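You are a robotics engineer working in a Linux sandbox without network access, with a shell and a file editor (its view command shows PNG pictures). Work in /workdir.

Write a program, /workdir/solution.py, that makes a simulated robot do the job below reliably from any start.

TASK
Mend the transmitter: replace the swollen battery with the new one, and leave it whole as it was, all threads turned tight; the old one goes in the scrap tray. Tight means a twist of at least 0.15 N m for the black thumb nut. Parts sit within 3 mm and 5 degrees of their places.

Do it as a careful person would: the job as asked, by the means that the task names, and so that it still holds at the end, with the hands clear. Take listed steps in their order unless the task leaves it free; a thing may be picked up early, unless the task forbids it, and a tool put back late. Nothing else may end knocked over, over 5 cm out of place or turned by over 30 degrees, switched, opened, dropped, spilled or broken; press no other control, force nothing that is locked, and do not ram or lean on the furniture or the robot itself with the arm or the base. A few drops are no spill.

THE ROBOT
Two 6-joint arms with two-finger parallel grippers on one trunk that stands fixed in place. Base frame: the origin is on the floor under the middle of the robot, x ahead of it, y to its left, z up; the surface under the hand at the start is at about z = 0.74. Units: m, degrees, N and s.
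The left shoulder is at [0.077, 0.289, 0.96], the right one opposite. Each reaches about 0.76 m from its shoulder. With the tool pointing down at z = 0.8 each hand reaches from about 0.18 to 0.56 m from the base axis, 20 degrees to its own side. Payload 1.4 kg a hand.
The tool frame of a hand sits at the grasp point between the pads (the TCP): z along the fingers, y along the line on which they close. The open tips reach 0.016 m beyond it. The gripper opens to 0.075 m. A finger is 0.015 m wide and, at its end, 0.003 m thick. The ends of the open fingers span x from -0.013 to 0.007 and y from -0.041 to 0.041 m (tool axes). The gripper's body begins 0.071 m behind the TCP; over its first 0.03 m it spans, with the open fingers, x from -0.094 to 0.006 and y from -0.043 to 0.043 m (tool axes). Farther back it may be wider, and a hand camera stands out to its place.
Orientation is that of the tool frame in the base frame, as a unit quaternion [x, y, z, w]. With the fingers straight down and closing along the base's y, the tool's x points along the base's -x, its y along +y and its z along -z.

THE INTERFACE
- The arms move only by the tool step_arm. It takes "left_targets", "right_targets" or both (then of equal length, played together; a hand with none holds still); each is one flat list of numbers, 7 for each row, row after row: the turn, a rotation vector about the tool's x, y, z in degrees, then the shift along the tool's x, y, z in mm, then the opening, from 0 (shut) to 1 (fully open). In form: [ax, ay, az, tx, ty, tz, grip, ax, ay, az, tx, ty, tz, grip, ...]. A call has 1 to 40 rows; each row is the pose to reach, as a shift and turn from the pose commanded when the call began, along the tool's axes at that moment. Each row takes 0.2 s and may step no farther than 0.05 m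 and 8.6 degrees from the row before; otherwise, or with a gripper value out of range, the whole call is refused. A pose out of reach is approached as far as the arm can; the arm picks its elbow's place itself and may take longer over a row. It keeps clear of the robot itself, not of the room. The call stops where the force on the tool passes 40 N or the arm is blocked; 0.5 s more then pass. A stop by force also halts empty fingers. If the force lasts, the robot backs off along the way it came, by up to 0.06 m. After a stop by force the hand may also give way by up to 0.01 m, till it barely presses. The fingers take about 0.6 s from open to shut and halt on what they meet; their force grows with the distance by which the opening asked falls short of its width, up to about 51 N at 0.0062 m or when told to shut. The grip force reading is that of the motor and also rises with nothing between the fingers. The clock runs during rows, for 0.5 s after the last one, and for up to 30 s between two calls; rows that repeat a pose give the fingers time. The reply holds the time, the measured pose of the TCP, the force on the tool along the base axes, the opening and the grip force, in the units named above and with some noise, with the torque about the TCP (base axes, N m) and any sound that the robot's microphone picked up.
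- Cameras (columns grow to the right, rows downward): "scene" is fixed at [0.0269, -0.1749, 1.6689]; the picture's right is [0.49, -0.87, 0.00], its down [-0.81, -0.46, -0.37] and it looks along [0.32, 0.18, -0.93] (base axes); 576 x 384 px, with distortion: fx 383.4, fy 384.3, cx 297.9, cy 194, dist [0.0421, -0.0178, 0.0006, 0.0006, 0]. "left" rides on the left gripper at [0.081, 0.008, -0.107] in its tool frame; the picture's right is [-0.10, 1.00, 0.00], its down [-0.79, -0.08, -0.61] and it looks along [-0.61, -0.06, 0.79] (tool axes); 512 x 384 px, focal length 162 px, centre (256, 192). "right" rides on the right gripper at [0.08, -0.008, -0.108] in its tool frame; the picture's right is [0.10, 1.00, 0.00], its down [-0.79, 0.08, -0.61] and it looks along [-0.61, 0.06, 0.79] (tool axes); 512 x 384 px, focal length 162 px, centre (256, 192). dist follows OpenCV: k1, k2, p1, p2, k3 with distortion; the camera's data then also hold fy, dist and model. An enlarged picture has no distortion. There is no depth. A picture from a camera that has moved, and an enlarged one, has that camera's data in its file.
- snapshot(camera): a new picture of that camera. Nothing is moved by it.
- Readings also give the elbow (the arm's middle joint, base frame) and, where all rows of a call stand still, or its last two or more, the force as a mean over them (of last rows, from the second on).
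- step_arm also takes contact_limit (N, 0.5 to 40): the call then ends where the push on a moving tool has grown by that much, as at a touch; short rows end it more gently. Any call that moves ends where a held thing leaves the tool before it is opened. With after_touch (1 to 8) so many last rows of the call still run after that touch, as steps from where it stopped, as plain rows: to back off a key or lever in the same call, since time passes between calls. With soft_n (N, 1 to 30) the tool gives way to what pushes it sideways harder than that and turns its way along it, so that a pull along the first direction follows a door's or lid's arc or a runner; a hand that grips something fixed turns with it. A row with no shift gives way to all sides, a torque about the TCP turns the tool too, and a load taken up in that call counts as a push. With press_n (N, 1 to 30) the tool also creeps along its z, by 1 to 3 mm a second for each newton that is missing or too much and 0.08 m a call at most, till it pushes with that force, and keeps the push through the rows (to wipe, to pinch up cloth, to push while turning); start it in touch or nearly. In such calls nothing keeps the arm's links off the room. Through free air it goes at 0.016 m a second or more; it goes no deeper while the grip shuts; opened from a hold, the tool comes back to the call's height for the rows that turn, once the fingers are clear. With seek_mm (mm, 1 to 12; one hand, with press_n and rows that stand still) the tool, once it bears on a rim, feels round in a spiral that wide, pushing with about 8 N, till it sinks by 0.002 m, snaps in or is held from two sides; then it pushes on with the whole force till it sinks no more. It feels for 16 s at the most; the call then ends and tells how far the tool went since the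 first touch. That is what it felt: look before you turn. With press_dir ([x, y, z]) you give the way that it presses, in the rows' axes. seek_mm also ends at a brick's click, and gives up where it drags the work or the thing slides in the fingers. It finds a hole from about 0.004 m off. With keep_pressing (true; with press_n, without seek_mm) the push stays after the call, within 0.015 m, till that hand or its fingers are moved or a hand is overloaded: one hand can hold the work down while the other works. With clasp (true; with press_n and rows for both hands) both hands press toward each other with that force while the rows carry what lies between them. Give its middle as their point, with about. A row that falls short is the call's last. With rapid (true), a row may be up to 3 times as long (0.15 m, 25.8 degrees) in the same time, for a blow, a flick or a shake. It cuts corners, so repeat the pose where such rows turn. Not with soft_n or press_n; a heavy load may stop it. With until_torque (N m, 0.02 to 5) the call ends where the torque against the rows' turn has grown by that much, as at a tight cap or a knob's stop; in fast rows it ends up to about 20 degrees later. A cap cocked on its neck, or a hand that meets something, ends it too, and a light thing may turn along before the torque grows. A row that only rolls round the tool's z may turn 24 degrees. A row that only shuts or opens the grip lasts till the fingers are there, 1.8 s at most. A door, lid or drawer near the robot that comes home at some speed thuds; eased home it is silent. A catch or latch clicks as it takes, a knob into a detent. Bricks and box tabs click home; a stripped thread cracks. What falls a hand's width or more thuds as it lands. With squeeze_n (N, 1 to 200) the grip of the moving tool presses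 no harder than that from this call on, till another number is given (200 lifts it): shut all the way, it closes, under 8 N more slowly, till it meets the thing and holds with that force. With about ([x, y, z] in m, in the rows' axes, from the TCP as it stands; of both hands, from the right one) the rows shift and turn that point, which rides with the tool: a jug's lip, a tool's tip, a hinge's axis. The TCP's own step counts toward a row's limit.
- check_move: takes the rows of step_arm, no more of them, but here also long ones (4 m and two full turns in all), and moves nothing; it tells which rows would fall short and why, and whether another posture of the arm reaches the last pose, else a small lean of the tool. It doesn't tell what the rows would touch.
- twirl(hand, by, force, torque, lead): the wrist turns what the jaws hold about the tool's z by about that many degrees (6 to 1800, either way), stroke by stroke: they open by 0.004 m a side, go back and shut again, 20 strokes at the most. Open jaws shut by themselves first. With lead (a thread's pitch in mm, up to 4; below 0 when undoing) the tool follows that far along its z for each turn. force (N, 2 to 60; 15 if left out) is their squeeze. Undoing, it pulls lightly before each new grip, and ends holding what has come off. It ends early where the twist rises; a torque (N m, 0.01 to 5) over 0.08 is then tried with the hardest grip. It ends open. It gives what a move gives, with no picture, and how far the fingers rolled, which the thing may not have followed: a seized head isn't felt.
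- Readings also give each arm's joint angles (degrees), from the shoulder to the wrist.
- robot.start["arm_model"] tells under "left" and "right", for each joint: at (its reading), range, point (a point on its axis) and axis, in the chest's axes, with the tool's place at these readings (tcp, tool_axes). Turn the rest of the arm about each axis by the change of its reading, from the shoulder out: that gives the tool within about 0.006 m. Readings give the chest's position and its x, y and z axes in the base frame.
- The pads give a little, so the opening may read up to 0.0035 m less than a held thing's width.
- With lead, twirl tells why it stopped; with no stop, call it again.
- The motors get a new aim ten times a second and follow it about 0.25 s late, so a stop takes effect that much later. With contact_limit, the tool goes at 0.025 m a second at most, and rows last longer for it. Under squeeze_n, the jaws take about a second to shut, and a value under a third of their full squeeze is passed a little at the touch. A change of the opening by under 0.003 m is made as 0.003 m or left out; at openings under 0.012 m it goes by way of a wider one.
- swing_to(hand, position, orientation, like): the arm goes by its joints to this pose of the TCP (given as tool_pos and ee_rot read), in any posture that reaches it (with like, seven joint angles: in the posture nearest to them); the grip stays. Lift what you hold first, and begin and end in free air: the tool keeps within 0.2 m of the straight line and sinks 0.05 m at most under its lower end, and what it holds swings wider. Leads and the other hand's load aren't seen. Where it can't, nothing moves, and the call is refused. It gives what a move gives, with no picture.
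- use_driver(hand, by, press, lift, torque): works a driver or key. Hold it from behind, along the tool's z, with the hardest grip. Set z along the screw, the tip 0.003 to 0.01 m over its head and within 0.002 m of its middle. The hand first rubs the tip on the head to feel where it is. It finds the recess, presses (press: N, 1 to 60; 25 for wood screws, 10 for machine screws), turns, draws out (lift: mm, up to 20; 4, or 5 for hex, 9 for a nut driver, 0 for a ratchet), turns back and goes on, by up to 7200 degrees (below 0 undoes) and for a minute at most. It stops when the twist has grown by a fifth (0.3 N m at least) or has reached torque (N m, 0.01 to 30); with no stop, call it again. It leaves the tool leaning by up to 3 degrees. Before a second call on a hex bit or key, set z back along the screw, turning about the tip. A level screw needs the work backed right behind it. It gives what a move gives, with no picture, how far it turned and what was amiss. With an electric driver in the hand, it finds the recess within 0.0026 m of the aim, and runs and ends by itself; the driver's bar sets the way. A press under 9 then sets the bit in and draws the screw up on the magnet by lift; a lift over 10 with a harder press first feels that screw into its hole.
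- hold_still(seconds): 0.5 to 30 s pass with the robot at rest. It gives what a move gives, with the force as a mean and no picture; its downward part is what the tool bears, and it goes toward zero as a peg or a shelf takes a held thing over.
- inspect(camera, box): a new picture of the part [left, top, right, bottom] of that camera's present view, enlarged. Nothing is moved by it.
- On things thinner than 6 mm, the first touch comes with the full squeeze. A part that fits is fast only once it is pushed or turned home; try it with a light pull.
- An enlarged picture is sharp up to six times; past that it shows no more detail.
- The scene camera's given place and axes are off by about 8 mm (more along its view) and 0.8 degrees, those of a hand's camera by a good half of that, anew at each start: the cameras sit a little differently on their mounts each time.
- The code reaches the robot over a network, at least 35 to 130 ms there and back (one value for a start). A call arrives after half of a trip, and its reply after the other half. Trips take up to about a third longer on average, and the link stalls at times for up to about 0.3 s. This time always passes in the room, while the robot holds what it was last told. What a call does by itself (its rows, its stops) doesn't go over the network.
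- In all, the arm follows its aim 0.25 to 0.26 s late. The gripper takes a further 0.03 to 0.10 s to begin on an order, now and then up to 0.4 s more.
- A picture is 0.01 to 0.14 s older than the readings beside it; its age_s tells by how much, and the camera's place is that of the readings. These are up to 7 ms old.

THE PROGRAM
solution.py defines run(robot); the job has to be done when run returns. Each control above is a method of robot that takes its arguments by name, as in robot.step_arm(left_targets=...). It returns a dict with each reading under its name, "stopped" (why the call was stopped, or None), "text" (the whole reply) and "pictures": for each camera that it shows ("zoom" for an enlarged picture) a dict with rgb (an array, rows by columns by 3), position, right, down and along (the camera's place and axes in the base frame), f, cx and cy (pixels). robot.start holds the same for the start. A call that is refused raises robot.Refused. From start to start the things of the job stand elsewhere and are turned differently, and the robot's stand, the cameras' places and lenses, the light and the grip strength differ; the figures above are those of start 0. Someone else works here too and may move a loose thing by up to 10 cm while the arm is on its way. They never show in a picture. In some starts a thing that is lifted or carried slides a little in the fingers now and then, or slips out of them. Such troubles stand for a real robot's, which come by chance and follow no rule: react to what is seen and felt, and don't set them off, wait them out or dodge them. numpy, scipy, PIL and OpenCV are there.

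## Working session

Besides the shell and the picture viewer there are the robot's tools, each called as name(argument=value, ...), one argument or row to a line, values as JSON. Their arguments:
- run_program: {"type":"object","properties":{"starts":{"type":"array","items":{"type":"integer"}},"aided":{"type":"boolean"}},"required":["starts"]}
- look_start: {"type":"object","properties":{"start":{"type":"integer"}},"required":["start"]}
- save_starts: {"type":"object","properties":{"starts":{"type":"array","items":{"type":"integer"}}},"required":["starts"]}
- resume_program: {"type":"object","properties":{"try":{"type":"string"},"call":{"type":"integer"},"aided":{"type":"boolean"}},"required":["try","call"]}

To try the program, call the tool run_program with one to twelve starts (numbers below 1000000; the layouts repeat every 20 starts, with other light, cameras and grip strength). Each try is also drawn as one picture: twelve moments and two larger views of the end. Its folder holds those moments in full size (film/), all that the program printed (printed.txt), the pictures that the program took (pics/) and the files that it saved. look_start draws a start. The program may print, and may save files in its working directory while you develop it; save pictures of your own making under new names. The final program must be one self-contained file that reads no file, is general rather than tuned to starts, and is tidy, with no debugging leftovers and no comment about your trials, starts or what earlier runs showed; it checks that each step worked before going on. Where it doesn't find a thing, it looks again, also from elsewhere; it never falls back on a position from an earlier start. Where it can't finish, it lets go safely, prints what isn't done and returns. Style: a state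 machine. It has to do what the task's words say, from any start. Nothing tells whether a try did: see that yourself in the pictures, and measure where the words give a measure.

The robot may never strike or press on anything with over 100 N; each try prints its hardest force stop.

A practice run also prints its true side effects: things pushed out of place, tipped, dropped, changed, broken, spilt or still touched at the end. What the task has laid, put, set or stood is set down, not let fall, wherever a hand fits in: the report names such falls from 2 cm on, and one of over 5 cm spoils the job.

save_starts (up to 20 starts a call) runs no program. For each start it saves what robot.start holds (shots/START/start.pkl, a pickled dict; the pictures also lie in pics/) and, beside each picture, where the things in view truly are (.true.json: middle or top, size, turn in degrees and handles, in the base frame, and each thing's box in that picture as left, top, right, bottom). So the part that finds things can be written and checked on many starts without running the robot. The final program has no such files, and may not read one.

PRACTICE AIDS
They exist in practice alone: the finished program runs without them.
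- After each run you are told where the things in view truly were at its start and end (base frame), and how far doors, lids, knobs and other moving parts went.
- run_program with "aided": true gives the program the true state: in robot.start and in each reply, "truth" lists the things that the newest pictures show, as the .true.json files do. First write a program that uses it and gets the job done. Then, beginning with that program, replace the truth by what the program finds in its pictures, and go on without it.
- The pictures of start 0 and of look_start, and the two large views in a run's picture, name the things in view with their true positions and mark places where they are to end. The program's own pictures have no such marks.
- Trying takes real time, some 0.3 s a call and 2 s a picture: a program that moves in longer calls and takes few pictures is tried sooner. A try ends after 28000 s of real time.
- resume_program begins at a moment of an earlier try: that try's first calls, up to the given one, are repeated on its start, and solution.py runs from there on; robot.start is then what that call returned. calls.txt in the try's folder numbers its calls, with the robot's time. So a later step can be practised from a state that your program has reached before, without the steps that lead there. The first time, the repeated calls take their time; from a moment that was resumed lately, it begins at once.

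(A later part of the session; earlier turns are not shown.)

```bash
cd /workdir && ls && cat build.sh && wc -l src/*.py && grep -n "lowest" src/*.py
```

```text
bak
build.sh
dev
lay.png
m.png
mont.py
old
pics
resume.sh
runs
shots
show.sh
solution.py
src
start0
states.sh
t
x
#!/bin/bash
# build.sh [final | ck_file] [extra.py]: src/*.py -> solution.py (with dev hooks unless final)
cd /workdir
cat src/geo.py src/see.py src/arm.py src/things.py src/job.py | grep -v -E '^from (geo|see|arm|things|job) import' > /tmp/all.py
if [ "$1" == final ]; then
  grep -v -E '^\s*trace(_[a-z]+)?\(' /tmp/all.py | python3 -c "import re,sys; sys.stdout.write(re.sub(r'\n{4,}','\n\n\n',sys.stdin.read()))" > solution.py
else
  cat /tmp/all.py src/dbg.py > solution.py
  for f in "$@"; do
    case $f in
      *.pkl) python3 - "$f" >> solution.py <<'P'
import sys,base64,os,zlib
f=sys.argv[1]; n=int(os.path.basename(f).split('_')[1])
print('RESUME=(%d,%r)'%(n,base64.b64encode(zlib.compress(open(f,'rb').read())).decode()))
print('try',os.path.basename(os.path.dirname(f)),'call',n,file=sys.stderr)
P
      ;;
      *) cat $f >> solution.py;;
    esac
  done
fi
python3 -c "import ast;ast.parse(open('/workdir/solution.py').read())"
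   366 src/arm.py
    99 src/dbg.py
   116 src/geo.py
   924 src/job.py
   225 src/see.py
   370 src/things.py
  2100 total
src/things.py:128:    sides, tilts, lowest = range(0, 360, 30), (0,), 0    # from where it is taken when upright, and how low the fingertips go
src/things.py:140:            tips = self.lowest + abs(tilt) / 9 + abs(sideways) / 3
src/things.py:211:    sides, tilts, lowest = (0, 180), (0, 15), 5.5
```

```bash
cd /workdir && cat src/things.py
```

```text
from arm import *


# ---------------------------------------------------------------- the things

STICKS, STUDS = [(-58, 16), (58, 16)], [(-62, -40), (62, -40)]
RIM = box(0, 0, 190, 130, 23.6, 4)
LUG = box(0, -2.5, 15, 14)
ANY = 99.0


def grasp(x, y, z, yaw, tilt=0, sideways=0):
    """The tool's pose with the fingertips at a point. A positive tilt lowers the camera."""
    return flat(x, y, z, yaw) @ pose(turn([sideways, 0, 0]) @ turn([0, -tilt, 0])) @ DOWN @ pose(None, (0, 0, -TIPS))


def turned(profile):
    """The corners of a round body with these radii at these heights."""
    return np.vstack([at_height(disc(0, 0, radius), z) for radius, z in profile])


def plate_shape():
    shape = Shape().loop(RIM, 5, WHITE, 4).loop(box(0, 27.9, 47.8, 33.8), 5, -LIGHT)
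    shape.loop(box(0, -32, 43.2, 18.3), 5, -np.array([0, 0.3, 0.7]))
    for x in range(-18, 19, 6):
        shape.loop(box(x, -55, 1.85, 7.9), 5, -LIGHT, 4)
    for x, y in STICKS:
        shape.loop(disc(x, y, 21.9), 5, -LIGHT)
    return shape.block(LUG, 5, 23)


def housing_shape():
    shape = Shape().loop(RIM, 34, WHITE, 4).loop(box(0, 0, 183.5, 123.6, 20.3, 4), 34, -LIGHT, 4)
    for x, y in STICKS:
        shape.body(-LIGHT, 3, at_height(box(x, y, 36, 36, 3, 2), 6.6, 26.8))
    for x, y, w, h in ((0, 63.5, 150, 2.5), (0, -63.5, 150, 2.5), (93.5, 0, 2.5, 90), (-93.5, 0, 2.5, 90)):
        shape.block(box(x, y, w, h), 0, 33.5)
    return shape


def board_shape():
    shape = Shape().loop(box(0, 0, 56.1, 117, 3, 2), 1.7, GREEN).loop(box(0, 28, 40.25, 26.3), 16, LIGHT, 2)
    return shape.block(box(0, 28, 45, 31), 2, 15.5).block(box(0, -32, 40, 16), 4, 18)


def pad_shape():
    keys = [np.vstack([at_height(box(0, y, 15, 9.1, 1.5, 1), 11.2, 15.5), at_height(box(0, y, 13, 7.1, 1, 1), 16.5)])
            for y in (-15.3, -5.1, 5.1, 15.3)]
    flange, block = at_height(box(0, 0, 24.2, 46.2, 1, 1), 0, 3.5), at_height(box(0, 0, 16, 40.7, 1, 1), 3.5, 11.2)
    return Shape().body(ORANGE, 2, flange, block, *keys)


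def battery_shape():
    return Shape().loop(box(0, 26.9, 33.2, 13.2), 18, RED, 2)


class Thing:
    """Something that is looked at. Its place is 'loose', 'seat', 'tray' or 'hand'."""

    middle = (0, 0)                   # of its outline
    doubt = (ANY, ANY, 8, 5, 5, ANY)  # of its pose before a look
    yaws = range(0, 360, 6)           # that look different
    patch_span = 16                   # how far its middle may be from that of its colour
    sight = 250                       # within which it shows how the camera leans
    pose, place, spot = None, 'loose', None
    lie, lies = 0, (0,)               # by how much it is toppled, and may be
    righting = np.eye(4)              # its pose, over a level place, when it is let go there

    def lay(self, lie):
        self.lie = lie

    def note(self, T):
        self.pose = T

    def is_itself(self, view, seen):
        """Whether what has its outline in a picture also has its colour."""
        return True

    def dots(self):
        """Points all over the underside, as it is when upright."""
        axes = [middle + np.linspace(-size, size, size // 40 + 2) / 2 for middle, size in zip(self.middle, type(self).size)]
        return np.array(list(itertools.product(*axes, [0])))

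    def corners(self, margin=0):
        return at_height(box(*self.middle, self.size[0] + 2 * margin, self.size[1] + 2 * margin), 0, self.size[2])

    def distance(self, T, points):
        """How far the points are from the outline of the thing at T."""
        beyond = np.abs(apply(inv(T), points)[..., :2] - self.middle) - np.array(self.size[:2]) / 2
        return np.linalg.norm(beyond.clip(0), axis=-1)


class Tray(Thing):
    name, size, floor = 'scrap tray', (130, 110, 28), 4
    colour, patch, patch_span = 'red', (14000, 14), 30    # area and height of what shows that colour
    shape = Shape().body(RED, 4, at_height(box(0, 0, 130, 110, 8), 0, 28)).block(box(0, 0, 104, 114), -2, 4)    # hides the label's edge
    doubt, yaws, sight = (ANY, ANY, 8, 1.5, 1.5, ANY), range(0, 180, 6), 0


class Part(Thing):
    """Something that is handled. It has a seat in the transmitter and engages `entry` above it."""

    place, fast, squeeze, snaps = 'seat', True, 30, False
    unsure, silent = False, False     # whether it may not lie as it should; whether it failed to snap
    play = 0.7                        # how far its keys may miss their marks as it goes in
    sunk, slack = 0, 3                # how high it rests before it is made fast, and how much higher it may seem
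    aside = 0                         # how far off its seat it is held for the camera to see past it
    hover, presses = 4.5, 0           # how high over its entry it is aligned; how often it was pressed
    doubt_in_hand = (5, 5, 5, 5, 5, 5)
    grasps, far_grasps = [], []       # each with its cost; the latter serve only to bring it within reach
    slants = [(20, 0, 0), (-20, 0, 0), (0, 20, 0), (0, -20, 0)]    # how it may lean on something after a fall

    def __init__(self, name, x=0, y=0, yaw=0):
        self.name, self.seat = name, flat(x, y, self.level, yaw)
        self.cover, self.depth = [solid(self.corners())], self.size[2]    # the fingers go down that far round it
        self.lay(0)

    @property
    def amiss(self):
        """Whether it has to be laid on the table anew."""
        return self.lie or self.unsure


class Small(Part):
    """A part that topples easily. Its frame stays level; it topples towards x, across the line of the fingers."""

    sight, rock = 0, 2                # by how much more or less it may be toppled
    sides, tilts, lowest = range(0, 360, 30), (0,), 0    # from where it is taken when upright, and how low the fingertips go

    def lay(self, lie):
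        """Take the form of the upright or the toppled part."""
        kind, T = type(self), pose(turn([0, lie, 0])) @ flat(0, 0, -self.size[2] / 2)
        middle = -apply(T, np.vstack(self.upright.bodies[0][2]))[:, 2].min()
        self.lie, self.tumble = lie, raised(T, middle)
        self.shape = Shape().add(self.upright, self.tumble)
        self.cover = [solid(piece) for piece in self.shape.bodies[0][2]]
        self.doubt, self.yaws = ((ANY, ANY, 3, 1, self.rock, ANY), range(0, 360, 12)) if lie % 180 else (kind.doubt, kind.yaws)

        def grip(yaw, tilt=0, sideways=0):
            tips = self.lowest + abs(tilt) / 9 + abs(sideways) / 3
            return flat(0, 0, 0, yaw) @ grasp((middle - tips) * np.tan(np.radians(tilt)), 0, tips, 0, tilt, sideways)

        yaws, rolls = ((0, 180), (0, -20, 20)) if lie % 180 else (self.sides, (0,))
        self.far_grasps = [(grip(yaw, tilt, roll), 25 * (lie > 0) + abs(tilt) / 3 + abs(roll))
                           for yaw in yaws for tilt in (0, 18, 34, -18) for roll in rolls if lie or tilt]
        upright = [(grip(yaw, tilt), tilt / 4) for yaw in yaws for tilt in self.tilts]
        self.grasps = [(grip(0, -30), 0), (grip(180, 42), 0)] if lie else upright
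        self.righting = pose(turn([0, -72, 0]), (0, 0, 17)) @ flat(0, 0, -middle) if lie else np.eye(4)


class Round(Small):
    keys, slants, doubt, yaws = np.zeros((1, 3)), [], (ANY, ANY, 3, 1, 1, 0.1), (0,)
    doubt_in_hand, opening, play, hover = (1, 1, 1.5, 1, 1, 0.1), 38, 0.5, 3.5


class Knob(Round):
    size, level, entry, width_in_hand = (25, 25, 18), 41, 11, 23.5
    colour, patch, lies = 'blue', (700, 12), (0, 83, 180)
    upright = Shape().body(BLUE, 1.5, turned([(11.35, 0), (11.35, 15.5)]), turned([(12.5, 15.5), (12.5, 16.5), (9.5, 18)]))
    upright.loop(disc(0, 0, 3)[::-1], 0, -LIGHT).block(disc(0, 0, 10), 0.3, 15)
    sunk, slack, snaps, ground, squeeze, forces = 1, 4, True, -2, 25, (8, 14, 20, 26)


class Nut(Round):
    size, level, entry, width_in_hand = (23, 23, 14), 39, 13, 21.2
    colour, patch, lies = 'black', (550, 9), (0, 90)
    upright = Shape().body(-LIGHT, 1.5, turned([(11.15, 3.8), (11.15, 13)]), turned([(6, 0), (6, 3.8)]))
    sunk, slack, squeeze, full_turn, turned = 4.8, 3.5, 28, 2200, 0
    low_views = flat(0, 0, 0, np.arange(0, 360, 15)) @ grasp(0, 0, 6, 0, 41) @ pose(None, (0, 0, -15))

    def is_itself(self, view, seen):
        return view.share('blue', apply(seen, at_height(disc(0, 0, 5), 9, 13))) < 0.6

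    @staticmethod
    def top_width(view, T):
        """How wide the nut near T shows against the table just short of its top, in a look from low down."""
        middle = apply(T, (0, 0, 7))
        across, up = np.meshgrid(np.arange(-30, 30, 0.25), np.arange(-20, 30, 0.25))
        uv = view.project(middle) + np.dstack([across, up]) * view.f / middle[2]
        light = cv2.blur(sample(view.smooth(0.6), uv).sum(2), (72, 24))
        row, column = np.unravel_index(np.where(np.maximum(np.abs(across), np.abs(up)) < 14, light, np.inf).argmin(), light.shape)
        widths = sample((~view.mask('table')).astype(np.uint8), uv)[row:, column - 54:column + 54].sum(1) / 4
        return widths[(widths < 3).argmax() - 7]


class Plate(Part):
    size, level, entry, width_in_hand, opening, squeeze = (190, 130, 23), 34, 18, 15.3, 30, 200
    colour, patch, patch_span = 'white', (18000, 5), 45
    shape, keys = plate_shape(), at_height(STUDS, 0)
    grasps, aside, slack = [(grasp(0, -2.5, 9.5, 90, 20), 0)], 30, 4.5
    far_grasps = [(grasp(0, -2.5, 9.5, yaw, tilt), 20) for yaw in range(0, 360, 90) for tilt in (0, 20)]

    def __init__(self, name):
        super().__init__(name)
        self.cover = [solid(at_height(RIM * 1.015, -0.5, 5.5))]


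class Board(Part):
    size, level, entry, width_in_hand, opening = (56, 117, 18), 26, 8, 45.3, 58
    colour, patch, patch_span = 'green', (3500, 2), 30
    shape, keys = board_shape(), at_height([(12, -53), (-22, 53)], 0)
    grasps = [(grasp(0, 28, 4 + tilt / 8, 90, tilt), tilt / 4) for tilt in (0, 8, 16)]
    far_grasps = [(grasp(0, 28, 4 + tilt / 8, yaw, tilt), 15 + tilt / 4) for yaw in (90, 270) for tilt in (0, 16, 30)]


class Pad(Small):
    size, level, entry, width_in_hand, opening, squeeze = (24, 46, 17), 27.7, 5, 43.3, 56, 10
    colour, patch, lies, rock = 'orange', (1200, 10), (0, 106, 130, 180), 10
    upright, keys = pad_shape(), at_height(box(0, 0, 24, 46), 0)
    doubt, yaws = (ANY, ANY, 3, 2, 3, ANY), range(0, 180, 6)
    sides, tilts, lowest = (0, 180), (0, 15), 5.5

    def note(self, T):
        """On its side it may lean by any angle. Its ends look alike, so it is taken to have turned the shorter way."""
        if self.lie % 180:
            upright = T @ self.tumble
            self.lay(self.lie + turn_of(flat(0, 0, 0, -yaw_of(T)) @ T)[1])
            T = upright @ inv(self.tumble)
        if T[:3, 1] @ self.pose[:3, 1] < 0:
            self.seat = self.seat @ flat(0, 0, 0, 180)
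        self.pose = T

    def is_itself(self, view, seen):
        """Only its upper face has dark gaps, between the keys."""
        T = seen @ self.tumble
        facing = inv(T)[2, 3] / np.linalg.norm(T[:3, 3])
        along = at_height(np.linspace((0, -17), (0, 17), 136), 15.5 * (facing > 0))
        light = sample(view.smooth(0.6), view.project(apply(T, along))[None]).sum(2)
        gaps = np.quantile(1 - light / cv2.morphologyEx(light, cv2.MORPH_CLOSE, np.ones((1, 21))), 0.92)
        trace('gaps', self.lie, facing, gaps)
        return abs(facing) < 0.5 or (gaps > 0.18) == (facing > 0)


class Battery(Part):
    size, level, entry = (36, 70, 18), 5, 8
    keys, snaps, ground, play, sunk, forces = at_height(box(0, 0, 26, 50), 0), True, 0, 0.85, 1, (16, 22, 28)
    lies = {0: (0, 0, 0), 180: (180, 0, 0), 90: (90, 0, 0), 270: (0, 90, 0)}    # upright, upside down, on its end, on its side
    case = np.vstack([at_height(box(0, 0, 34, 68), 0, 18), at_height(box(0, 0, 36, 70, 1.5, 1), 1, 17)])
    plain = [(grasp(0, 0, 5 + tilt / 10, yaw, tilt), tilt / 4) for yaw in (90, 270) for tilt in (0, 12, 24)]
    leaning_back = [(grasp(0, 0, 6.2, yaw, -12), 3) for yaw in (90, 270)]
    stretching = [(grasp(0, -way * y, 7, 90 * way, tilt), tilt / 3)
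                  for way in (1, -1) for y, tilt in ((8, 28), (14, 33), (20, 37), (22, 42))]
    stretching += [(grasp(0, 0, 8 + tilt / 15, yaw, tilt, sideways), 20 + tilt / 4)
                   for yaw in (90, 270) for tilt in (0, 12, 24) for sideways in (-14, 14)]

    def lay(self, lie):
        """Take the form of the upright or the toppled battery. Its frame stays level."""
        kind, R = type(self), turn(self.lies[lie])
        width, _, height = self.size = np.abs(R @ kind.size)
        self.lie, self.tumble = lie, pose(R, (0, 0, height / 2)) @ flat(0, 0, -9)
        self.patch = kind.patch[0], kind.patch[1] + height / 2 - 9
        self.yaws = range(0, 180 if lie == 180 else 360, 12) if lie else kind.yaws
        self.width_in_hand, self.opening, self.cover = width, width + 16, [solid(self.corners())]
        self.shape = Shape().body(self.contrast, 2, apply(self.tumble, self.case)) if lie else self.upright
        self.grasps = [(raised(grip, height - 18), cost) for grip, cost in self.plain]
        self.far_grasps = self.leaning_back + self.stretching if height < 19 else []

    def is_itself(self, view, seen):
        """Green is the new one. Only the upper face has a red band, at one end."""
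        T, core = seen @ self.tumble, apply(seen, at_height(disc(0, 0, 8), self.size[2] - 1, self.size[2] / 2))
        upper = inv(T)[2, 3] > 9
        ends = apply(T, at_height(np.vstack([disc(0, 27, 5), disc(0, -27, 5)]), 18 * upper))
        right_face = view.share('green', ends) < 0.9 if upper else view.share('red', ends) < 0.1
        return right_face and (view.share('green', core) > 0.1) == (self.colour == 'green')


class NewBattery(Battery):
    colour, patch, contrast, place, fast, squeeze = 'green', (2400, 14), LIME, 'loose', False, 200
    upright = battery_shape().body(LEAF, 2, Battery.case)

    def lay(self, lie):
        """A toppled one is righted by quarter turns towards y, by way of its end."""
        super().lay(lie)
        _, length, height = self.size
        if lie:
            y, z, tilts = (2, 56, (60, -48)) if lie == 90 else (-21, height - 11, (42, -30))
            self.far_grasps = [(grip, cost + 25) for grip, cost in self.grasps + self.far_grasps]
            self.grasps = [(grasp(0, y, z, 90 * np.sign(tilt), tilt), 0) for tilt in tilts]
            self.righting = pose(turn([-90, 0, 0]), (0, 0, length / 2)) @ flat(0, 0, -height / 2)
        else:
            self.grasps, self.far_grasps, self.righting = self.plain + self.leaning_back, self.stretching, np.eye(4)


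class OldBattery(Battery):
    colour, patch, contrast, patch_span = 'red', (420, 18), BEIGE, 34
    upright = battery_shape().loop(box(0, 0, 36, 70, 1.5, 1), 17, BEIGE, 3).loop(disc(0, -19.9, 11.2) * (1, 0.91), 19.3, -LIGHT)
    amiss = False                     # it goes to the tray however it lies


class Transmitter(Thing):
    name, size, middle = 'transmitter', (194, 205, 59), (0, 37.5)
    colour, patch, patch_span = 'orange', (800, 42), 42
    housing = housing_shape()
    posts = [solid(at_height(box(x, y, 6, 6), 0, 52)) for x, y in STICKS + STUDS]
    posts += [solid(at_height(box(x, y, 36, 36), 0, 27)) for x, y in STICKS]
    posts += [solid(at_height(box(x, 102, 12, 76), 0, 26)) for x in (-40, 40)]
    width_in_hand, opening, squeeze, cover = 14.8, 30, 200, []
    grasps = [(grasp(0, -2.5, 43.5, yaw, tilt), tilt / 4) for yaw in range(0, 360, 90) for tilt in (0, 10, 20, 30)]

    def __init__(self):
        self.knobs = [Knob('stick knob', *xy) for xy in STICKS]
        self.nuts = [Nut('thumb nut', *xy) for xy in STUDS]
        self.plate, self.board, self.pad = Plate('face plate'), Board('screen board'), Pad('key pad', 0, -32, 90)
        self.old, self.new = OldBattery('swollen battery'), NewBattery('new battery')
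        self.parts = self.knobs + self.nuts + [self.plate, self.pad, self.board, self.old, self.new]

    @property
    def shape(self):
        if self.plate.place != 'seat':
            shape = Shape().add(self.housing, np.eye(4))
            return shape.add(self.board.shape, self.board.seat) if self.board.place == 'seat' else shape
        shape = Shape().add(self.plate.shape, self.plate.seat)
        shape.solids += [part.cover[0] @ inv(part.seat) for part in self.knobs + self.nuts if part.place == 'seat']
        return shape

    @property
    def solids(self):
        return self.shape.solids + self.posts + [solid(at_height(RIM, 0, 39))] * (self.plate.place == 'seat')

    def clearance(self, points):
        """How far a set of points keeps from the transmitter as it now is."""
        points = apply(inv(self.pose), points)
        return np.min([(points @ planes[:, :3].T + planes[:, 3]).max(-1) for planes in self.solids], 0).min(-1)


class Top:
    """A map of the table's top in cells of 10 mm, each judged from the nearest view of it."""

    CELLS = np.stack(np.meshgrid(np.arange(0, 1000, 10), np.arange(-800, 810, 10), TABLE, indexing='ij'), -1)[:, :, 0]

    def __init__(self):
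        self.range = np.full(self.CELLS.shape[:2], 900.0)
        self.bare, self.white = np.zeros((2, *self.range.shape), bool)
        self.to_edge, self.to_tall = self.range.copy(), self.range.copy()

    def note(self, view, eye, covers, transmitter):
        points = apply(inv(eye), self.CELLS)
        distance = np.linalg.norm(points, axis=2)
        seen = view.shows(points.reshape(-1, 3), covers).reshape(distance.shape) & (distance < self.range)
        u, v = view.project(points[seen]).round().astype(int).T
        self.range[seen], self.bare[seen], self.white[seen] = distance[seen], view.mask('table')[v, u], view.mask('white')[v, u]
        self.white[transmitter.plate.distance(transmitter.pose, self.CELLS) < 50] = False
        bare = cv2.morphologyEx(self.bare.astype(np.uint8), cv2.MORPH_OPEN, np.ones((5, 5)))
        _, patches, stats, _ = cv2.connectedComponentsWithStats(bare)
        top = self.hull(np.isin(patches, 1 + np.flatnonzero(stats[1:, 4] > 150))) * (self.CELLS[..., 0] > MOUNT[0] - 10)
        tall = cv2.morphologyEx((self.white * top).astype(np.uint8), cv2.MORPH_CLOSE, np.ones((7, 7))) * ~self.bare
        tall = cv2.morphologyEx(tall, cv2.MORPH_OPEN, np.ones((5, 5)))
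        self.to_edge, self.to_tall = (10 * cv2.distanceTransform(free, cv2.DIST_L2, 5).clip(0, 90) for free in (top, 1 - tall))

    @staticmethod
    def hull(mask):
        filled = np.zeros(mask.shape, np.uint8)
        return cv2.fillConvexPoly(filled, cv2.convexHull(cv2.findNonZero(mask.astype(np.uint8))), 1) if mask.any() else filled

    @staticmethod
    def at(field, points):
        i, j = np.moveaxis((points[..., :2] / 10 + (0.5, 80.5)).astype(int).clip(0, np.array(field.shape) - 1), -1, 0)
        return field[i, j]

    def room(self, points):
        """How far a set of points keeps from what is tall."""
        return self.at(self.to_tall, points).min(-1)

    def bears(self, points):
        return (self.at(self.to_edge, points) > 0) & (self.at(self.to_tall, points) > 0)

    def block(self, points):
        """Lay nothing more at these points."""
        near = np.linalg.norm(self.CELLS[:, :, None] - points, axis=3).min(2) < 20
        self.to_edge[near] = 1
```

```bash
cd /workdir && sed -n 1,470p src/job.py
```

```text
from things import *


# ---------------------------------------------------------------- the job

CRUISE = TABLE + 105
POSTS = (55, 15, -25)                    # bearings from which an arm looks over the table
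STROKE = np.linspace(-114, 114, 13)      # the hand's turn on a nut, anticlockwise
SURE = 0.6                               # the share of a thing's edges that must fit
TIGHT = 0.27                             # N m; the twist given to a nut, with a margin


def back(distance):
    return pose(None, (0, 0, -distance))


def down(force):
    return 0, 0, -force, 0, 0, 0


class Scene:
    """What is known of the things, and how it is brought up to date."""

    def __init__(self, robot):
        self.top = Top()
        self.arms = [Arm(robot, side, self.top) for side in ('left', 'right')]
        self.body, self.tray = Transmitter(), Tray()
        self.active, self.worker, self.failed = self.arms[1], None, []

    def others(self, *apart):
        """What stands on the table."""
        return [thing for thing in (self.body, self.tray, *self.body.parts)
                if thing.place == 'loose' and thing.pose is not None and thing not in apart]

    def use(self, arm):
        """Only one arm is out over the table at a time."""
        if self.active not in (arm, None):
            self.active.travel(self.active.post(25, 230, 220), CRUISE + 30)
        self.active = arm

    def measure(self, arm, thing, guess, doubt, span=0, yaws=(0,), view=None):
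        """The pose of a thing near the guess, in the camera's frame, and how well it fits. A look-alike does not count."""
        view = view or arm.picture(apply(guess, thing.corners(span)), 6)
        shape, covers = thing.shape, arm.covers(thing)
        if isinstance(thing, Round) and thing.place == 'loose' and span < 40 and not self.inside(guess):
            covers.append((self.body.solids, inv(arm.eye) @ self.body.pose))
        guess = inv(arm.eye) @ guess
        seen, quality = locate(view, shape, guess, covers, doubt, span, yaws)
        trace_fit(arm, thing.name, view, shape, guess, seen, covers, quality)
        return seen, quality * (thing is arm.load or (thing.is_itself(view, seen) and not self.is_other(thing, arm.eye @ seen)))

    def is_other(self, thing, T):
        """Whether what looks like the thing at T is its twin, or an antenna."""
        body = self.body
        if isinstance(thing, Nut) and not self.inside(T) and body.clearance(np.array([[*T[:2, 3], TABLE + 10]])) < 4:
            return True
        return any(type(other) is type(thing) and other is not thing and gap(other.pose, T) < 15 for other in body.parts)

    def accept(self, arm, thing, seen):
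        """Note where a thing was seen. If it lies flat on the table, it also shows how the camera leans."""
        T = arm.eye @ seen
        if thing is self.body or (seen[2, 3] < thing.sight and abs(T[2, 3] - TABLE) < 12 and tilt_of(T) < 7 and not self.inside(T)):
            arm.level(seen, TABLE)
            T = flat(*(arm.eye @ seen)[:3, 3], yaw_of(arm.eye @ seen))
        elif thing is self.tray:
            T = flat(*T[:2, 3], TABLE, yaw_of(T))
        thing.note(T)
        for part in self.body.parts:
            if thing is self.body and part.place == 'seat':
                part.pose = T @ part.seat

    def inside(self, T):
        """The transmitter or the tray, if T lies over one of them."""
        if self.body.pose is not None and self.body.plate.distance(self.body.pose, T[:3, 3]) == 0:
            return self.body
        if self.tray.pose is not None and self.tray.distance(self.tray.pose, T[:3, 3]) == 0:
            return self.tray

    def look(self, arm, thing, span=0):
        """Measure a thing near where it was, and once more over a wider span if it fits poorly."""
        best = None, SURE
        for span in (span, span + 25):
            if best[1] < 0.75:
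                yaws = (0, -6, 6) if span > 12 and len(thing.yaws) > 1 else (0,)
                best = max(best, self.measure(arm, thing, thing.pose, thing.doubt, span, yaws), key=lambda found: found[1])
        if best[0] is not None:
            self.accept(arm, thing, best[0])
        return best[0] is not None

    def see(self, arm, thing, span=0):
        if not self.look(arm, thing, span):
            raise Trouble(f'the {thing.name} is not where it was')

    def track(self, arm):
        """Follow the transmitter through a small move. False if the load hides too much of it."""
        body, covers = self.body, arm.covers()
        view, guess = arm.picture(apply(body.pose, body.corners()), 6), inv(arm.eye) @ body.pose
        seen, quality = fit(view, body.shape.seen_from(inv(guess)[:3, 3]), guess, covers, (ANY, ANY, 1, 0.1, 0.1, ANY), (9, 7, 5, 3, 3))
        trace_fit(arm, 'track', view, body.shape, guess, seen, covers, quality)
        followed = quality > (0.36 if abs(yaw_of(inv(guess) @ seen)) < 1.2 else SURE)
        if followed:
            self.accept(arm, body, seen)
        return followed

    def see_load(self, arm, doubt=None):
        """Measure how the load sits in the fingers, where it may have slid. False if it is not made out."""
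        part = arm.load
        for doubt, span in ((doubt or part.doubt_in_hand, 0), ((ANY, ANY, 8, 10, 10, part.doubt[5]), 12)):
            seen, quality = self.measure(arm, part, arm.tool @ arm.held, doubt, span)
            if quality > 0.52 and np.linalg.norm((arm.mount @ seen - arm.held)[:3, 3]) < 0.6 * part.size[0]:
                arm.held = arm.mount @ seen
                return True
        return False

    def overlook(self, thing, arm=None):
        """Look at a thing from above, with that arm or the nearer one."""
        arm = arm or min(self.arms, key=lambda arm: np.linalg.norm(arm.base[:2] - thing.pose[:2, 3]))
        self.use(arm)
        above = flat(*thing.pose[:3, 3], arm.bearing(thing.pose)) @ grasp(25, 0, 115, 0)
        arm.travel(arm.drawn_in(above[None])[0], CRUISE)
        if thing is not self.body or not self.look(arm, thing, 40):
            self.search(arm, thing)

    def make_out(self, arm, thing, place, span):
        """Fit a thing, however it may lie, to an enlarged picture of a place."""
        eye, level = arm.eye, [(0, 0, 0)]
        view = arm.picture(place + at_height(disc(0, 0, span + 0.45 * max(thing.size)), -thing.patch[1], 10), 4)
        ways, steepest, deepest = itertools.product(thing.lies, [0], level), 12, 55
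        if isinstance(thing, Part) and thing.pose is not None and span < 100:
            ways = [*itertools.product(thing.lies, [0, 28], level), *itertools.product([0], [28], thing.slants)]
            steepest, deepest = 45, 25
        best, ray = (SURE, None, thing.lie), (eye[:3, 3] - place) / (eye[2, 3] - place[2])
        for lie, rise, slant in ways:
            if best[0] > 0.88 - 0.03 * (best[2] > 0):
                break
            thing.lay(lie)
            guess = flat(*(place + ray * (TABLE + rise + thing.patch[1] - place[2]))[:2], TABLE + rise) @ pose(turn(slant))
            for yaws in np.array_split(thing.yaws, 2 if lie % 180 else 1):    # on its side it looks much the same both ways
                seen, quality = self.measure(arm, thing, guess, (ANY, ANY, 15, *thing.doubt[3:]), span, yaws, view)
                quality -= 0.06 * (lie > 0)
                if quality > best[0] and tilt_of(eye @ seen) < steepest and -deepest < (eye @ seen)[2, 3] - TABLE < rise + 55:
                    best = quality, seen, lie
        thing.lay(best[2])
        if best[1] is not None:
            self.accept(arm, thing, best[1])
        return best[1] is not None

    def spot(self, arm, view, thing, within=700):
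        """Look closely at each patch in a wide view that could be the thing."""
        eye, (area, height), places = arm.eye, thing.patch, []
        for ray, size in view.blobs(thing.colour):
            way = eye[:3, :3] @ ray
            depth = (TABLE + height - eye[2, 3]) / min(way[2], -1e-3)
            place = eye[:3, 3] + depth * way
            if (depth * np.linalg.norm(way) < within and 0.3 < size * depth ** 2 / abs(way[2]) / area < 3
                    and self.top.bears(place) and not self.is_other(thing, pose(None, place))):
                places.append(place)
        places.sort(key=lambda place: np.linalg.norm(place - (eye if thing.pose is None else thing.pose)[:3, 3]))
        return any(self.make_out(arm, thing, place, thing.patch_span) for place in places[:4])

    def seek(self, arm, thing):
        """Look for a thing by its colour, then by its outline round where it was."""
        view = arm.picture()
        if self.spot(arm, view, thing):
            return True
        if thing.pose is None:
            return False
        place = np.append(thing.pose[:2, 3], TABLE + thing.patch[1])
        return view.shows(apply(inv(arm.eye), place[None]))[0] and any(self.make_out(arm, thing, place, span) for span in (45, 110))

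    def search(self, arm, thing):
        """Look for a thing from here, then from all the posts of both arms."""
        if self.seek(arm, thing):
            return
        for seeker in sorted(self.arms, key=lambda other: other is not arm):
            self.use(seeker)
            for bearing in sorted(POSTS, key=lambda bearing: 0 if thing.pose is None else gap(seeker.post(bearing), thing.pose)):
                seeker.travel(seeker.post(bearing), CRUISE + 30)
                if self.seek(seeker, thing):
                    return
        raise Missing(f'the {thing.name} is nowhere to be seen')

    def survey(self):
        """Look over the table with both hands, find the things and draw the map."""
        views, nearest = [], {thing: 800 for thing in (self.body, self.tray, self.body.new)}
        for arm in self.arms:
            self.use(arm)
            arm.calibrate()
            levelled = False
            for bearing in POSTS:
                arm.travel(arm.post(bearing), CRUISE + 30)
                if arm.mount_quality < 0.85:
                    arm.calibrate()
                view = arm.picture()
                views.append((arm, arm.read, view))
                for thing, distance in nearest.items():
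                    first = thing is self.body and not levelled
                    if self.spot(arm, view, thing, 800 if first else 0.85 * distance):
                        nearest[thing], levelled = np.linalg.norm((thing.pose - arm.eye)[:3, 3]), levelled or first
        for thing in nearest:
            if thing.pose is None:
                self.search(self.active, thing)
        for arm, read, view in views:
            eye = arm.true(read) @ arm.mount
            self.top.note(view, eye, arm.covers(), self.body)
        trace_survey(self, views)


class Planner(Scene):
    """Chooses arms, grasps and places by what they cost."""

    def strain(self, arm, tools, *apart):
        """The cost of working at each tool pose: infinite where the joints or the hand lack room, higher where it has failed."""
        spare = np.minimum(arm.spare(tools), arm.spare(tools @ back(30)))
        points, before = (apply(tools @ back(distance), hand_points(50)) for distance in (0, 43))
        off_mount = np.minimum(*(np.maximum(P[..., 0] - MOUNT[0], P[..., 2] - MOUNT[1]) for P in (points, before)))
        off_tall = self.top.room(points)
        clear = (spare > 4) & (off_tall > 0) & (points[..., 4:, 2] > TABLE + 10).all(-1)
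        clear &= (self.top.bears(points) | (np.abs(points[..., 1]) < 560)).all(-1)
        clear &= (off_mount[..., :-4].min(-1) > 5) & (off_mount[..., -2:].min(-1) > 0)
        cost = 100 / spare.clip(4, 25) + (45 - off_mount.min(-1)).clip(0) / 5 + 80 * (off_tall < 15)
        points = np.concatenate([points, before[..., -2:, :]], -2)
        for thing in self.others(*apart):
            room = np.maximum(thing.distance(thing.pose, points) - 6, points[..., 2] - TABLE - thing.size[2] - 4).min(-1)
            cost = cost + np.where(room > 0, 0, np.inf if thing is self.body else 60 - 5 * room)
        for failed in self.failed:
            cost = cost + 15 * (np.abs(tools - failed) < (0.3, 0.3, 0.3, 25)).all((-1, -2))
        return np.where(clear, cost, np.inf)

    def crowding(self, thing, poses):
        """The cost of laying a thing at each pose: infinite where it has no room."""
        points = apply(poses, thing.dots())
        room = np.minimum(Top.at(self.top.to_edge, points) - 20, Top.at(self.top.to_tall, points) - 10)
        taken = [(other, other.pose) for other in self.others(thing)]
        taken += [(part, part.spot) for part in self.body.parts if part is not thing and part.spot is not None]
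        for other, T in taken:
            room = np.minimum(room, other.distance(T, points))
        room = room.min(-1)
        return np.where(room > 14, (28 - room).clip(0), np.inf)

    def spots(self, arm, part):
        """The free poses of a part on the table near an arm, and their costs."""
        cells = Top.CELLS[::2, ::2].reshape(-1, 3)
        radius = np.linalg.norm(cells[:, :2] - arm.base[:2], axis=1)
        x, y, _ = cells[(radius > 240) & (radius < 540)].T
        poses = flat(x[:, None], y[:, None], TABLE, np.arange(0, 360, 30)).reshape(-1, 4, 4)
        costs = self.crowding(part, poses)
        return poses[costs < np.inf], costs[costs < np.inf]

    def goals(self, arm, part, to):
        """The poses at which a part may end, and their costs."""
        if to == 'table':
            poses, costs = self.spots(arm, part)
            other, = (other for other in self.arms if other is not arm)
            shared = (540 - np.linalg.norm(poses[:, :2, 3] - other.base[:2], axis=1)).clip(0)
            hemmed = (110 - self.top.room(apply(poses, part.dots()))).clip(0)
            if part.lie:    # it is righted close by, and far from the table's edge
                far = (np.linalg.norm(poses[:, :2, 3] - arm.base[:2], axis=1) - 400).clip(0)
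                edgy = (110 - Top.at(self.top.to_edge, poses[:, :3, 3])).clip(0)
                return poses @ part.righting, costs + gap(poses, part.pose) / 25 + hemmed / 15 + (far + edgy) / 5
            return poses, costs + gap(poses, self.body.pose) / 25 + shared / 12 + hemmed / 15
        if to == 'tray':
            return flat(*self.tray.pose[:2, 3], TABLE + self.tray.floor, np.arange(0, 360, 15)), np.zeros(24)
        turns = np.arange(0, 360, 30) if isinstance(part, Round) else np.zeros(1)
        return self.body.pose @ part.seat @ flat(0, 0, 0, turns), 0 * turns

    def puts(self, arm, part, to, goals, grip):
        """The cost of putting the part at each goal with this grasp."""
        poses, costs = goals
        host = {'seat': self.body, 'tray': self.tray}.get(to)
        return costs + self.strain(arm, poses @ grip, part, host) * (2 if to == 'seat' else 1)

    def picks(self, arm, part, grasps):
        """The grasps that the arm can take on the part, the cheapest first."""
        grips, costs = map(np.array, zip(*grasps))
        tools = part.pose @ grips
        costs = costs + self.strain(arm, tools, part, self.body, self.inside(part.pose))
        if part.place == 'loose' and part is not self.body:
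            points = apply(tools, hand_points(part.opening))
            points[:, :2, 2] += 14    # the tips may stand on the transmitter
            room = self.body.clearance(points)
            costs += np.where(room > -12, 6 * (9 - room).clip(0), np.inf)
        return [(costs[k], grips[k]) for k in costs.argsort() if costs[k] < np.inf]

    def choose(self, part, to):
        """The arm, grasp, destination and goals for an errand, or for its first leg if it needs two."""
        arms = self.arms if isinstance(part, Battery) else [self.worker]
        if part.lie == 180:    # it can be toppled any way
            poses = part.pose @ flat(0, 0, 0, np.arange(0, 360, 15 if isinstance(part, Round) else 180))
            part.note(poses[np.min([self.strain(arm, poses @ grip, part) for arm in arms for grip, _ in part.grasps], 0).argmin()])
        ends = {arm: self.goals(arm, part, to) for arm in arms}
        grasps = part.grasps + part.far_grasps * (part.place == 'loose')
        options = [(np.inf,)]
        for arm in arms:
            for cost, grip in self.picks(arm, part, part.grasps if to == 'seat' else grasps)[:3 if to == 'table' else None]:
                options.append((cost + self.puts(arm, part, to, ends[arm], grip).min(initial=np.inf), arm, grip, to, ends[arm]))
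        if min(option[0] for option in options) > (30 if to != 'table' else 1000):
            lasts = [(arm, grip, cost + self.puts(arm, part, to, ends[arm], grip).min(initial=np.inf))
                     for arm in arms for grip, cost in part.grasps]
            for arm in self.arms:
                picks = self.picks(arm, part, grasps)[:3]
                if picks:
                    poses, costs = self.spots(arm, part)
                    seconds = [cost + self.strain(second, poses @ grip, part) for second, grip, cost in lasts if cost < np.inf]
                    goals = poses, costs + np.min(seconds + [costs + np.inf], 0) + gap(poses, part.pose) / 100
                    options += [(10 + cost + self.puts(arm, part, 'table', goals, grip).min(initial=np.inf), arm, grip, 'table', goals)
                                for cost, grip in picks]
        cost, *plan = min(options, key=lambda option: option[0])
        if cost == np.inf:
            raise Trouble(f'no way is seen to bring the {part.name} to the {to}')
        trace('plan', part.name, to, cost, plan[0].side, plan[1], plan[2])
        return plan

    def labour(self, arm, poses):
        """The worst strain of the work on the transmitter at each pose."""
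        worst = []
        for part in (self.body.plate, self.body.board, self.body.old):
            worst.append(np.min([self.strain(arm, poses @ part.seat @ grip, *self.others()) for grip, _ in part.grasps[:3]], 0))
        for part in self.body.knobs + self.body.nuts:
            seats = poses @ part.seat
            turns = [flat(*np.moveaxis(seats[..., :3, 3], -1, 0), arm.bearing(seats) + yaw) @ grasp(0, 0, 6, 0) for yaw in (-75, 0, 75)]
            strains = [self.strain(arm, tools, *self.others()) for tools in turns]
            worst.append(np.max(strains, 0) if isinstance(part, Nut) else np.min(strains, 0))
        return np.max(worst, 0)

    def workplace(self):
        """The arm that is to do the work, and where the transmitter has to stand for it."""
        body = self.body
        strains = [(min(self.labour(arm, body.pose), 1000) + 8 * (self.worker not in (arm, None)), arm) for arm in self.arms]
        strain, arm = min(strains, key=lambda option: option[0])
        trace('labour', [self.labour(arm, body.pose).round(1) for arm in self.arms])
        if strain < 11 or not all(nut.fast for nut in body.nuts):
            return arm, body.pose
        x, y, yaw = (axis.ravel() for axis in np.meshgrid(np.arange(-200, 101, 20), np.arange(-200, 201, 20), np.arange(-60, 61, 15)))
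        poses, halfway = (flat(body.pose[0, 3] + k * x, body.pose[1, 3] + k * y, TABLE, yaw_of(body.pose) + k * yaw) for k in (1, 0.5))
        costs = self.crowding(body, poses) / 2 + np.hypot(x, y) / 12 + np.abs(yaw) / 8
        free = (costs < np.inf) & (self.crowding(body, halfway) <= max(14, self.crowding(body, body.pose)))
        poses, costs, options = poses[free], costs[free], [(3 * strain + 20, arm, body.pose)]
        for arm in self.arms:
            for cost, grip in self.picks(arm, body, body.grasps)[:2] * len(poses[:1]):
                total = cost + costs + 3 * self.labour(arm, poses) + self.strain(arm, poses @ grip, body)
                options.append((total.min(), arm, poses[total.argmin()]))
        cost, arm, goal = min(options, key=lambda option: option[0])
        trace('workplace', cost, arm.side, goal)
        return arm, goal

    def reserve(self):
        """Keep places for the big parts before the small ones are laid down."""
        for part in (self.body.plate, self.body.board):
            goals = self.goals(self.worker, part, 'table')
            costs = self.puts(self.worker, part, 'table', goals, part.grasps[0][0])
            if part.place == 'seat' and costs.min(initial=np.inf) < np.inf:
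                part.spot = goals[0][costs.argmin()]


class Job(Planner):
    """The state machine: each state is a method that returns the next one."""

    def __init__(self, robot):
        super().__init__(robot)
        self.home = self.bench = None
        self.arm = self.part = self.to = self.grip = self.targets = self.goal = self.route = None
        self.troubles, self.errands, self.shaken = 0, 0, False

    def run(self, state):
        while state:
            trace_state(self, state)
            try:
                state = state()
            except Exception as trouble:
                print(f'{state.__name__}: {trouble}')
                trace_error(trouble)
                self.troubles += 9 if isinstance(trouble, Missing) else 1
                state = self.report if state == self.finish else self.recover if self.troubles < 30 else self.finish

    def to_do(self):
        """The parts that are still to be handled, in order, each with the place it is to go to."""
        body, errands = self.body, [(part, 'table') for part in self.body.parts if part.amiss]
        layers = body.knobs + body.nuts + [body.plate, body.board]
        if body.old.place != 'tray' or not body.new.fast:
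            strays = [part for part in body.parts if part.place == 'loose' and part.pose is not None and part is not body.old]
            errands += [(part, 'table') for part in strays if self.inside(part.pose) is body]
            errands += [(part, 'table') for part in layers if part.place == 'seat']
            errands += [(body.old, 'tray')] * (body.old.place != 'tray')
        return errands + [(part, 'seat') for part in [body.new, body.board, body.pad, body.plate] + body.nuts + body.knobs if not part.fast]

    # Before and after the work.

    def prepare(self):
        self.survey()
        self.overlook(self.body)
        return self.arrange

    def arrange(self):
        """Choose the arm for the work. If the transmitter has to be moved for it, note where it belongs."""
        self.body.plate.spot = self.body.board.spot = None
        self.worker, self.bench = self.workplace()
        if self.bench is self.body.pose:
            return self.lay_out
        if self.home is None:
            self.home = self.body.pose
        return self.slide

    def slide(self):
        """Take the transmitter by its lug and slide it to the bench, bearing half of its weight."""
        arm, body = self.worker, self.body
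        self.use(arm)
        options = [(cost + self.strain(arm, self.bench @ grip, body), grip) for cost, grip in self.picks(arm, body, body.grasps)]
        cost, grip = min(options + [(np.inf, None)], key=lambda option: option[0])
        if cost == np.inf:
            raise Trouble('the lug is out of reach')
        arm.grip = body.opening
        arm.travel(body.pose @ grip @ back(45), CRUISE)
        self.see(arm, body, 30)
        self.reach(arm, body, grip, 14)
        for _ in range(3):
            goal = self.bench @ inv(body.pose) @ arm.tool
            way = (goal - arm.tool)[:2, 3]
            arm.move(goal, 7, push=(*(3 * way / np.linalg.norm(way)), 3, 0, 0, 0))
            body.pose = arm.tool @ inv(grip)
            self.see(arm, body, 10)
            if gap(body.pose, self.bench) < 10:
                break
        arm.open(body.opening)
        arm.move(arm.tool @ back(45))
        self.see(arm, body, 10)
        return self.lay_out if self.to_do() else self.finish

    def lay_out(self):
        self.bench = self.body.pose
        self.reserve()
        trace_map(self)
        return self.plan

    def finish(self):
        """Lay down whatever is held, and take the hands away."""
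        arm = self.active
        if arm.load:
            arm.touch_down(300)
            arm.load.place, arm.load = 'loose', None
        arm.open(min(OPEN, arm.width + 12))
        self.use(None)
        return self.report

    def report(self):
        for part, to in self.to_do():
            print(f'Not done: the {part.name} is still to go to the {to}.')
        silent = [part for part in self.body.parts if part.silent and part.fast]
        for part in silent:
            print(f'Not sure: the {part.name} lies in its seat, but it was not heard to snap home.')
        if not self.to_do() and not silent:
            print('The battery is changed and the transmitter is whole.')

    def recover(self):
        """Get clear of the work, and see how things stand."""
        arm, part, lost = self.active, self.part, self.active.has_lost_load()
        self.shaken = True
        if lost:
            last = arm.tool @ arm.held
            part.place, part.pose, arm.load = 'loose', flat(*last[:2, 3], TABLE, yaw_of(last)), None
        if 'pop' in arm.heard:
            part.fast = False
        if not arm.load:
            arm.open(min(OPEN, max(arm.grip, arm.width + 12, 50 * lost)))
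        arm.rise(CRUISE)
        if self.worker is None:
            return self.prepare
        if arm.load:
            poses, costs = self.spots(arm, part)
            self.to, self.targets = 'table', (poses, costs + gap(poses, arm.tool) / 25)
```

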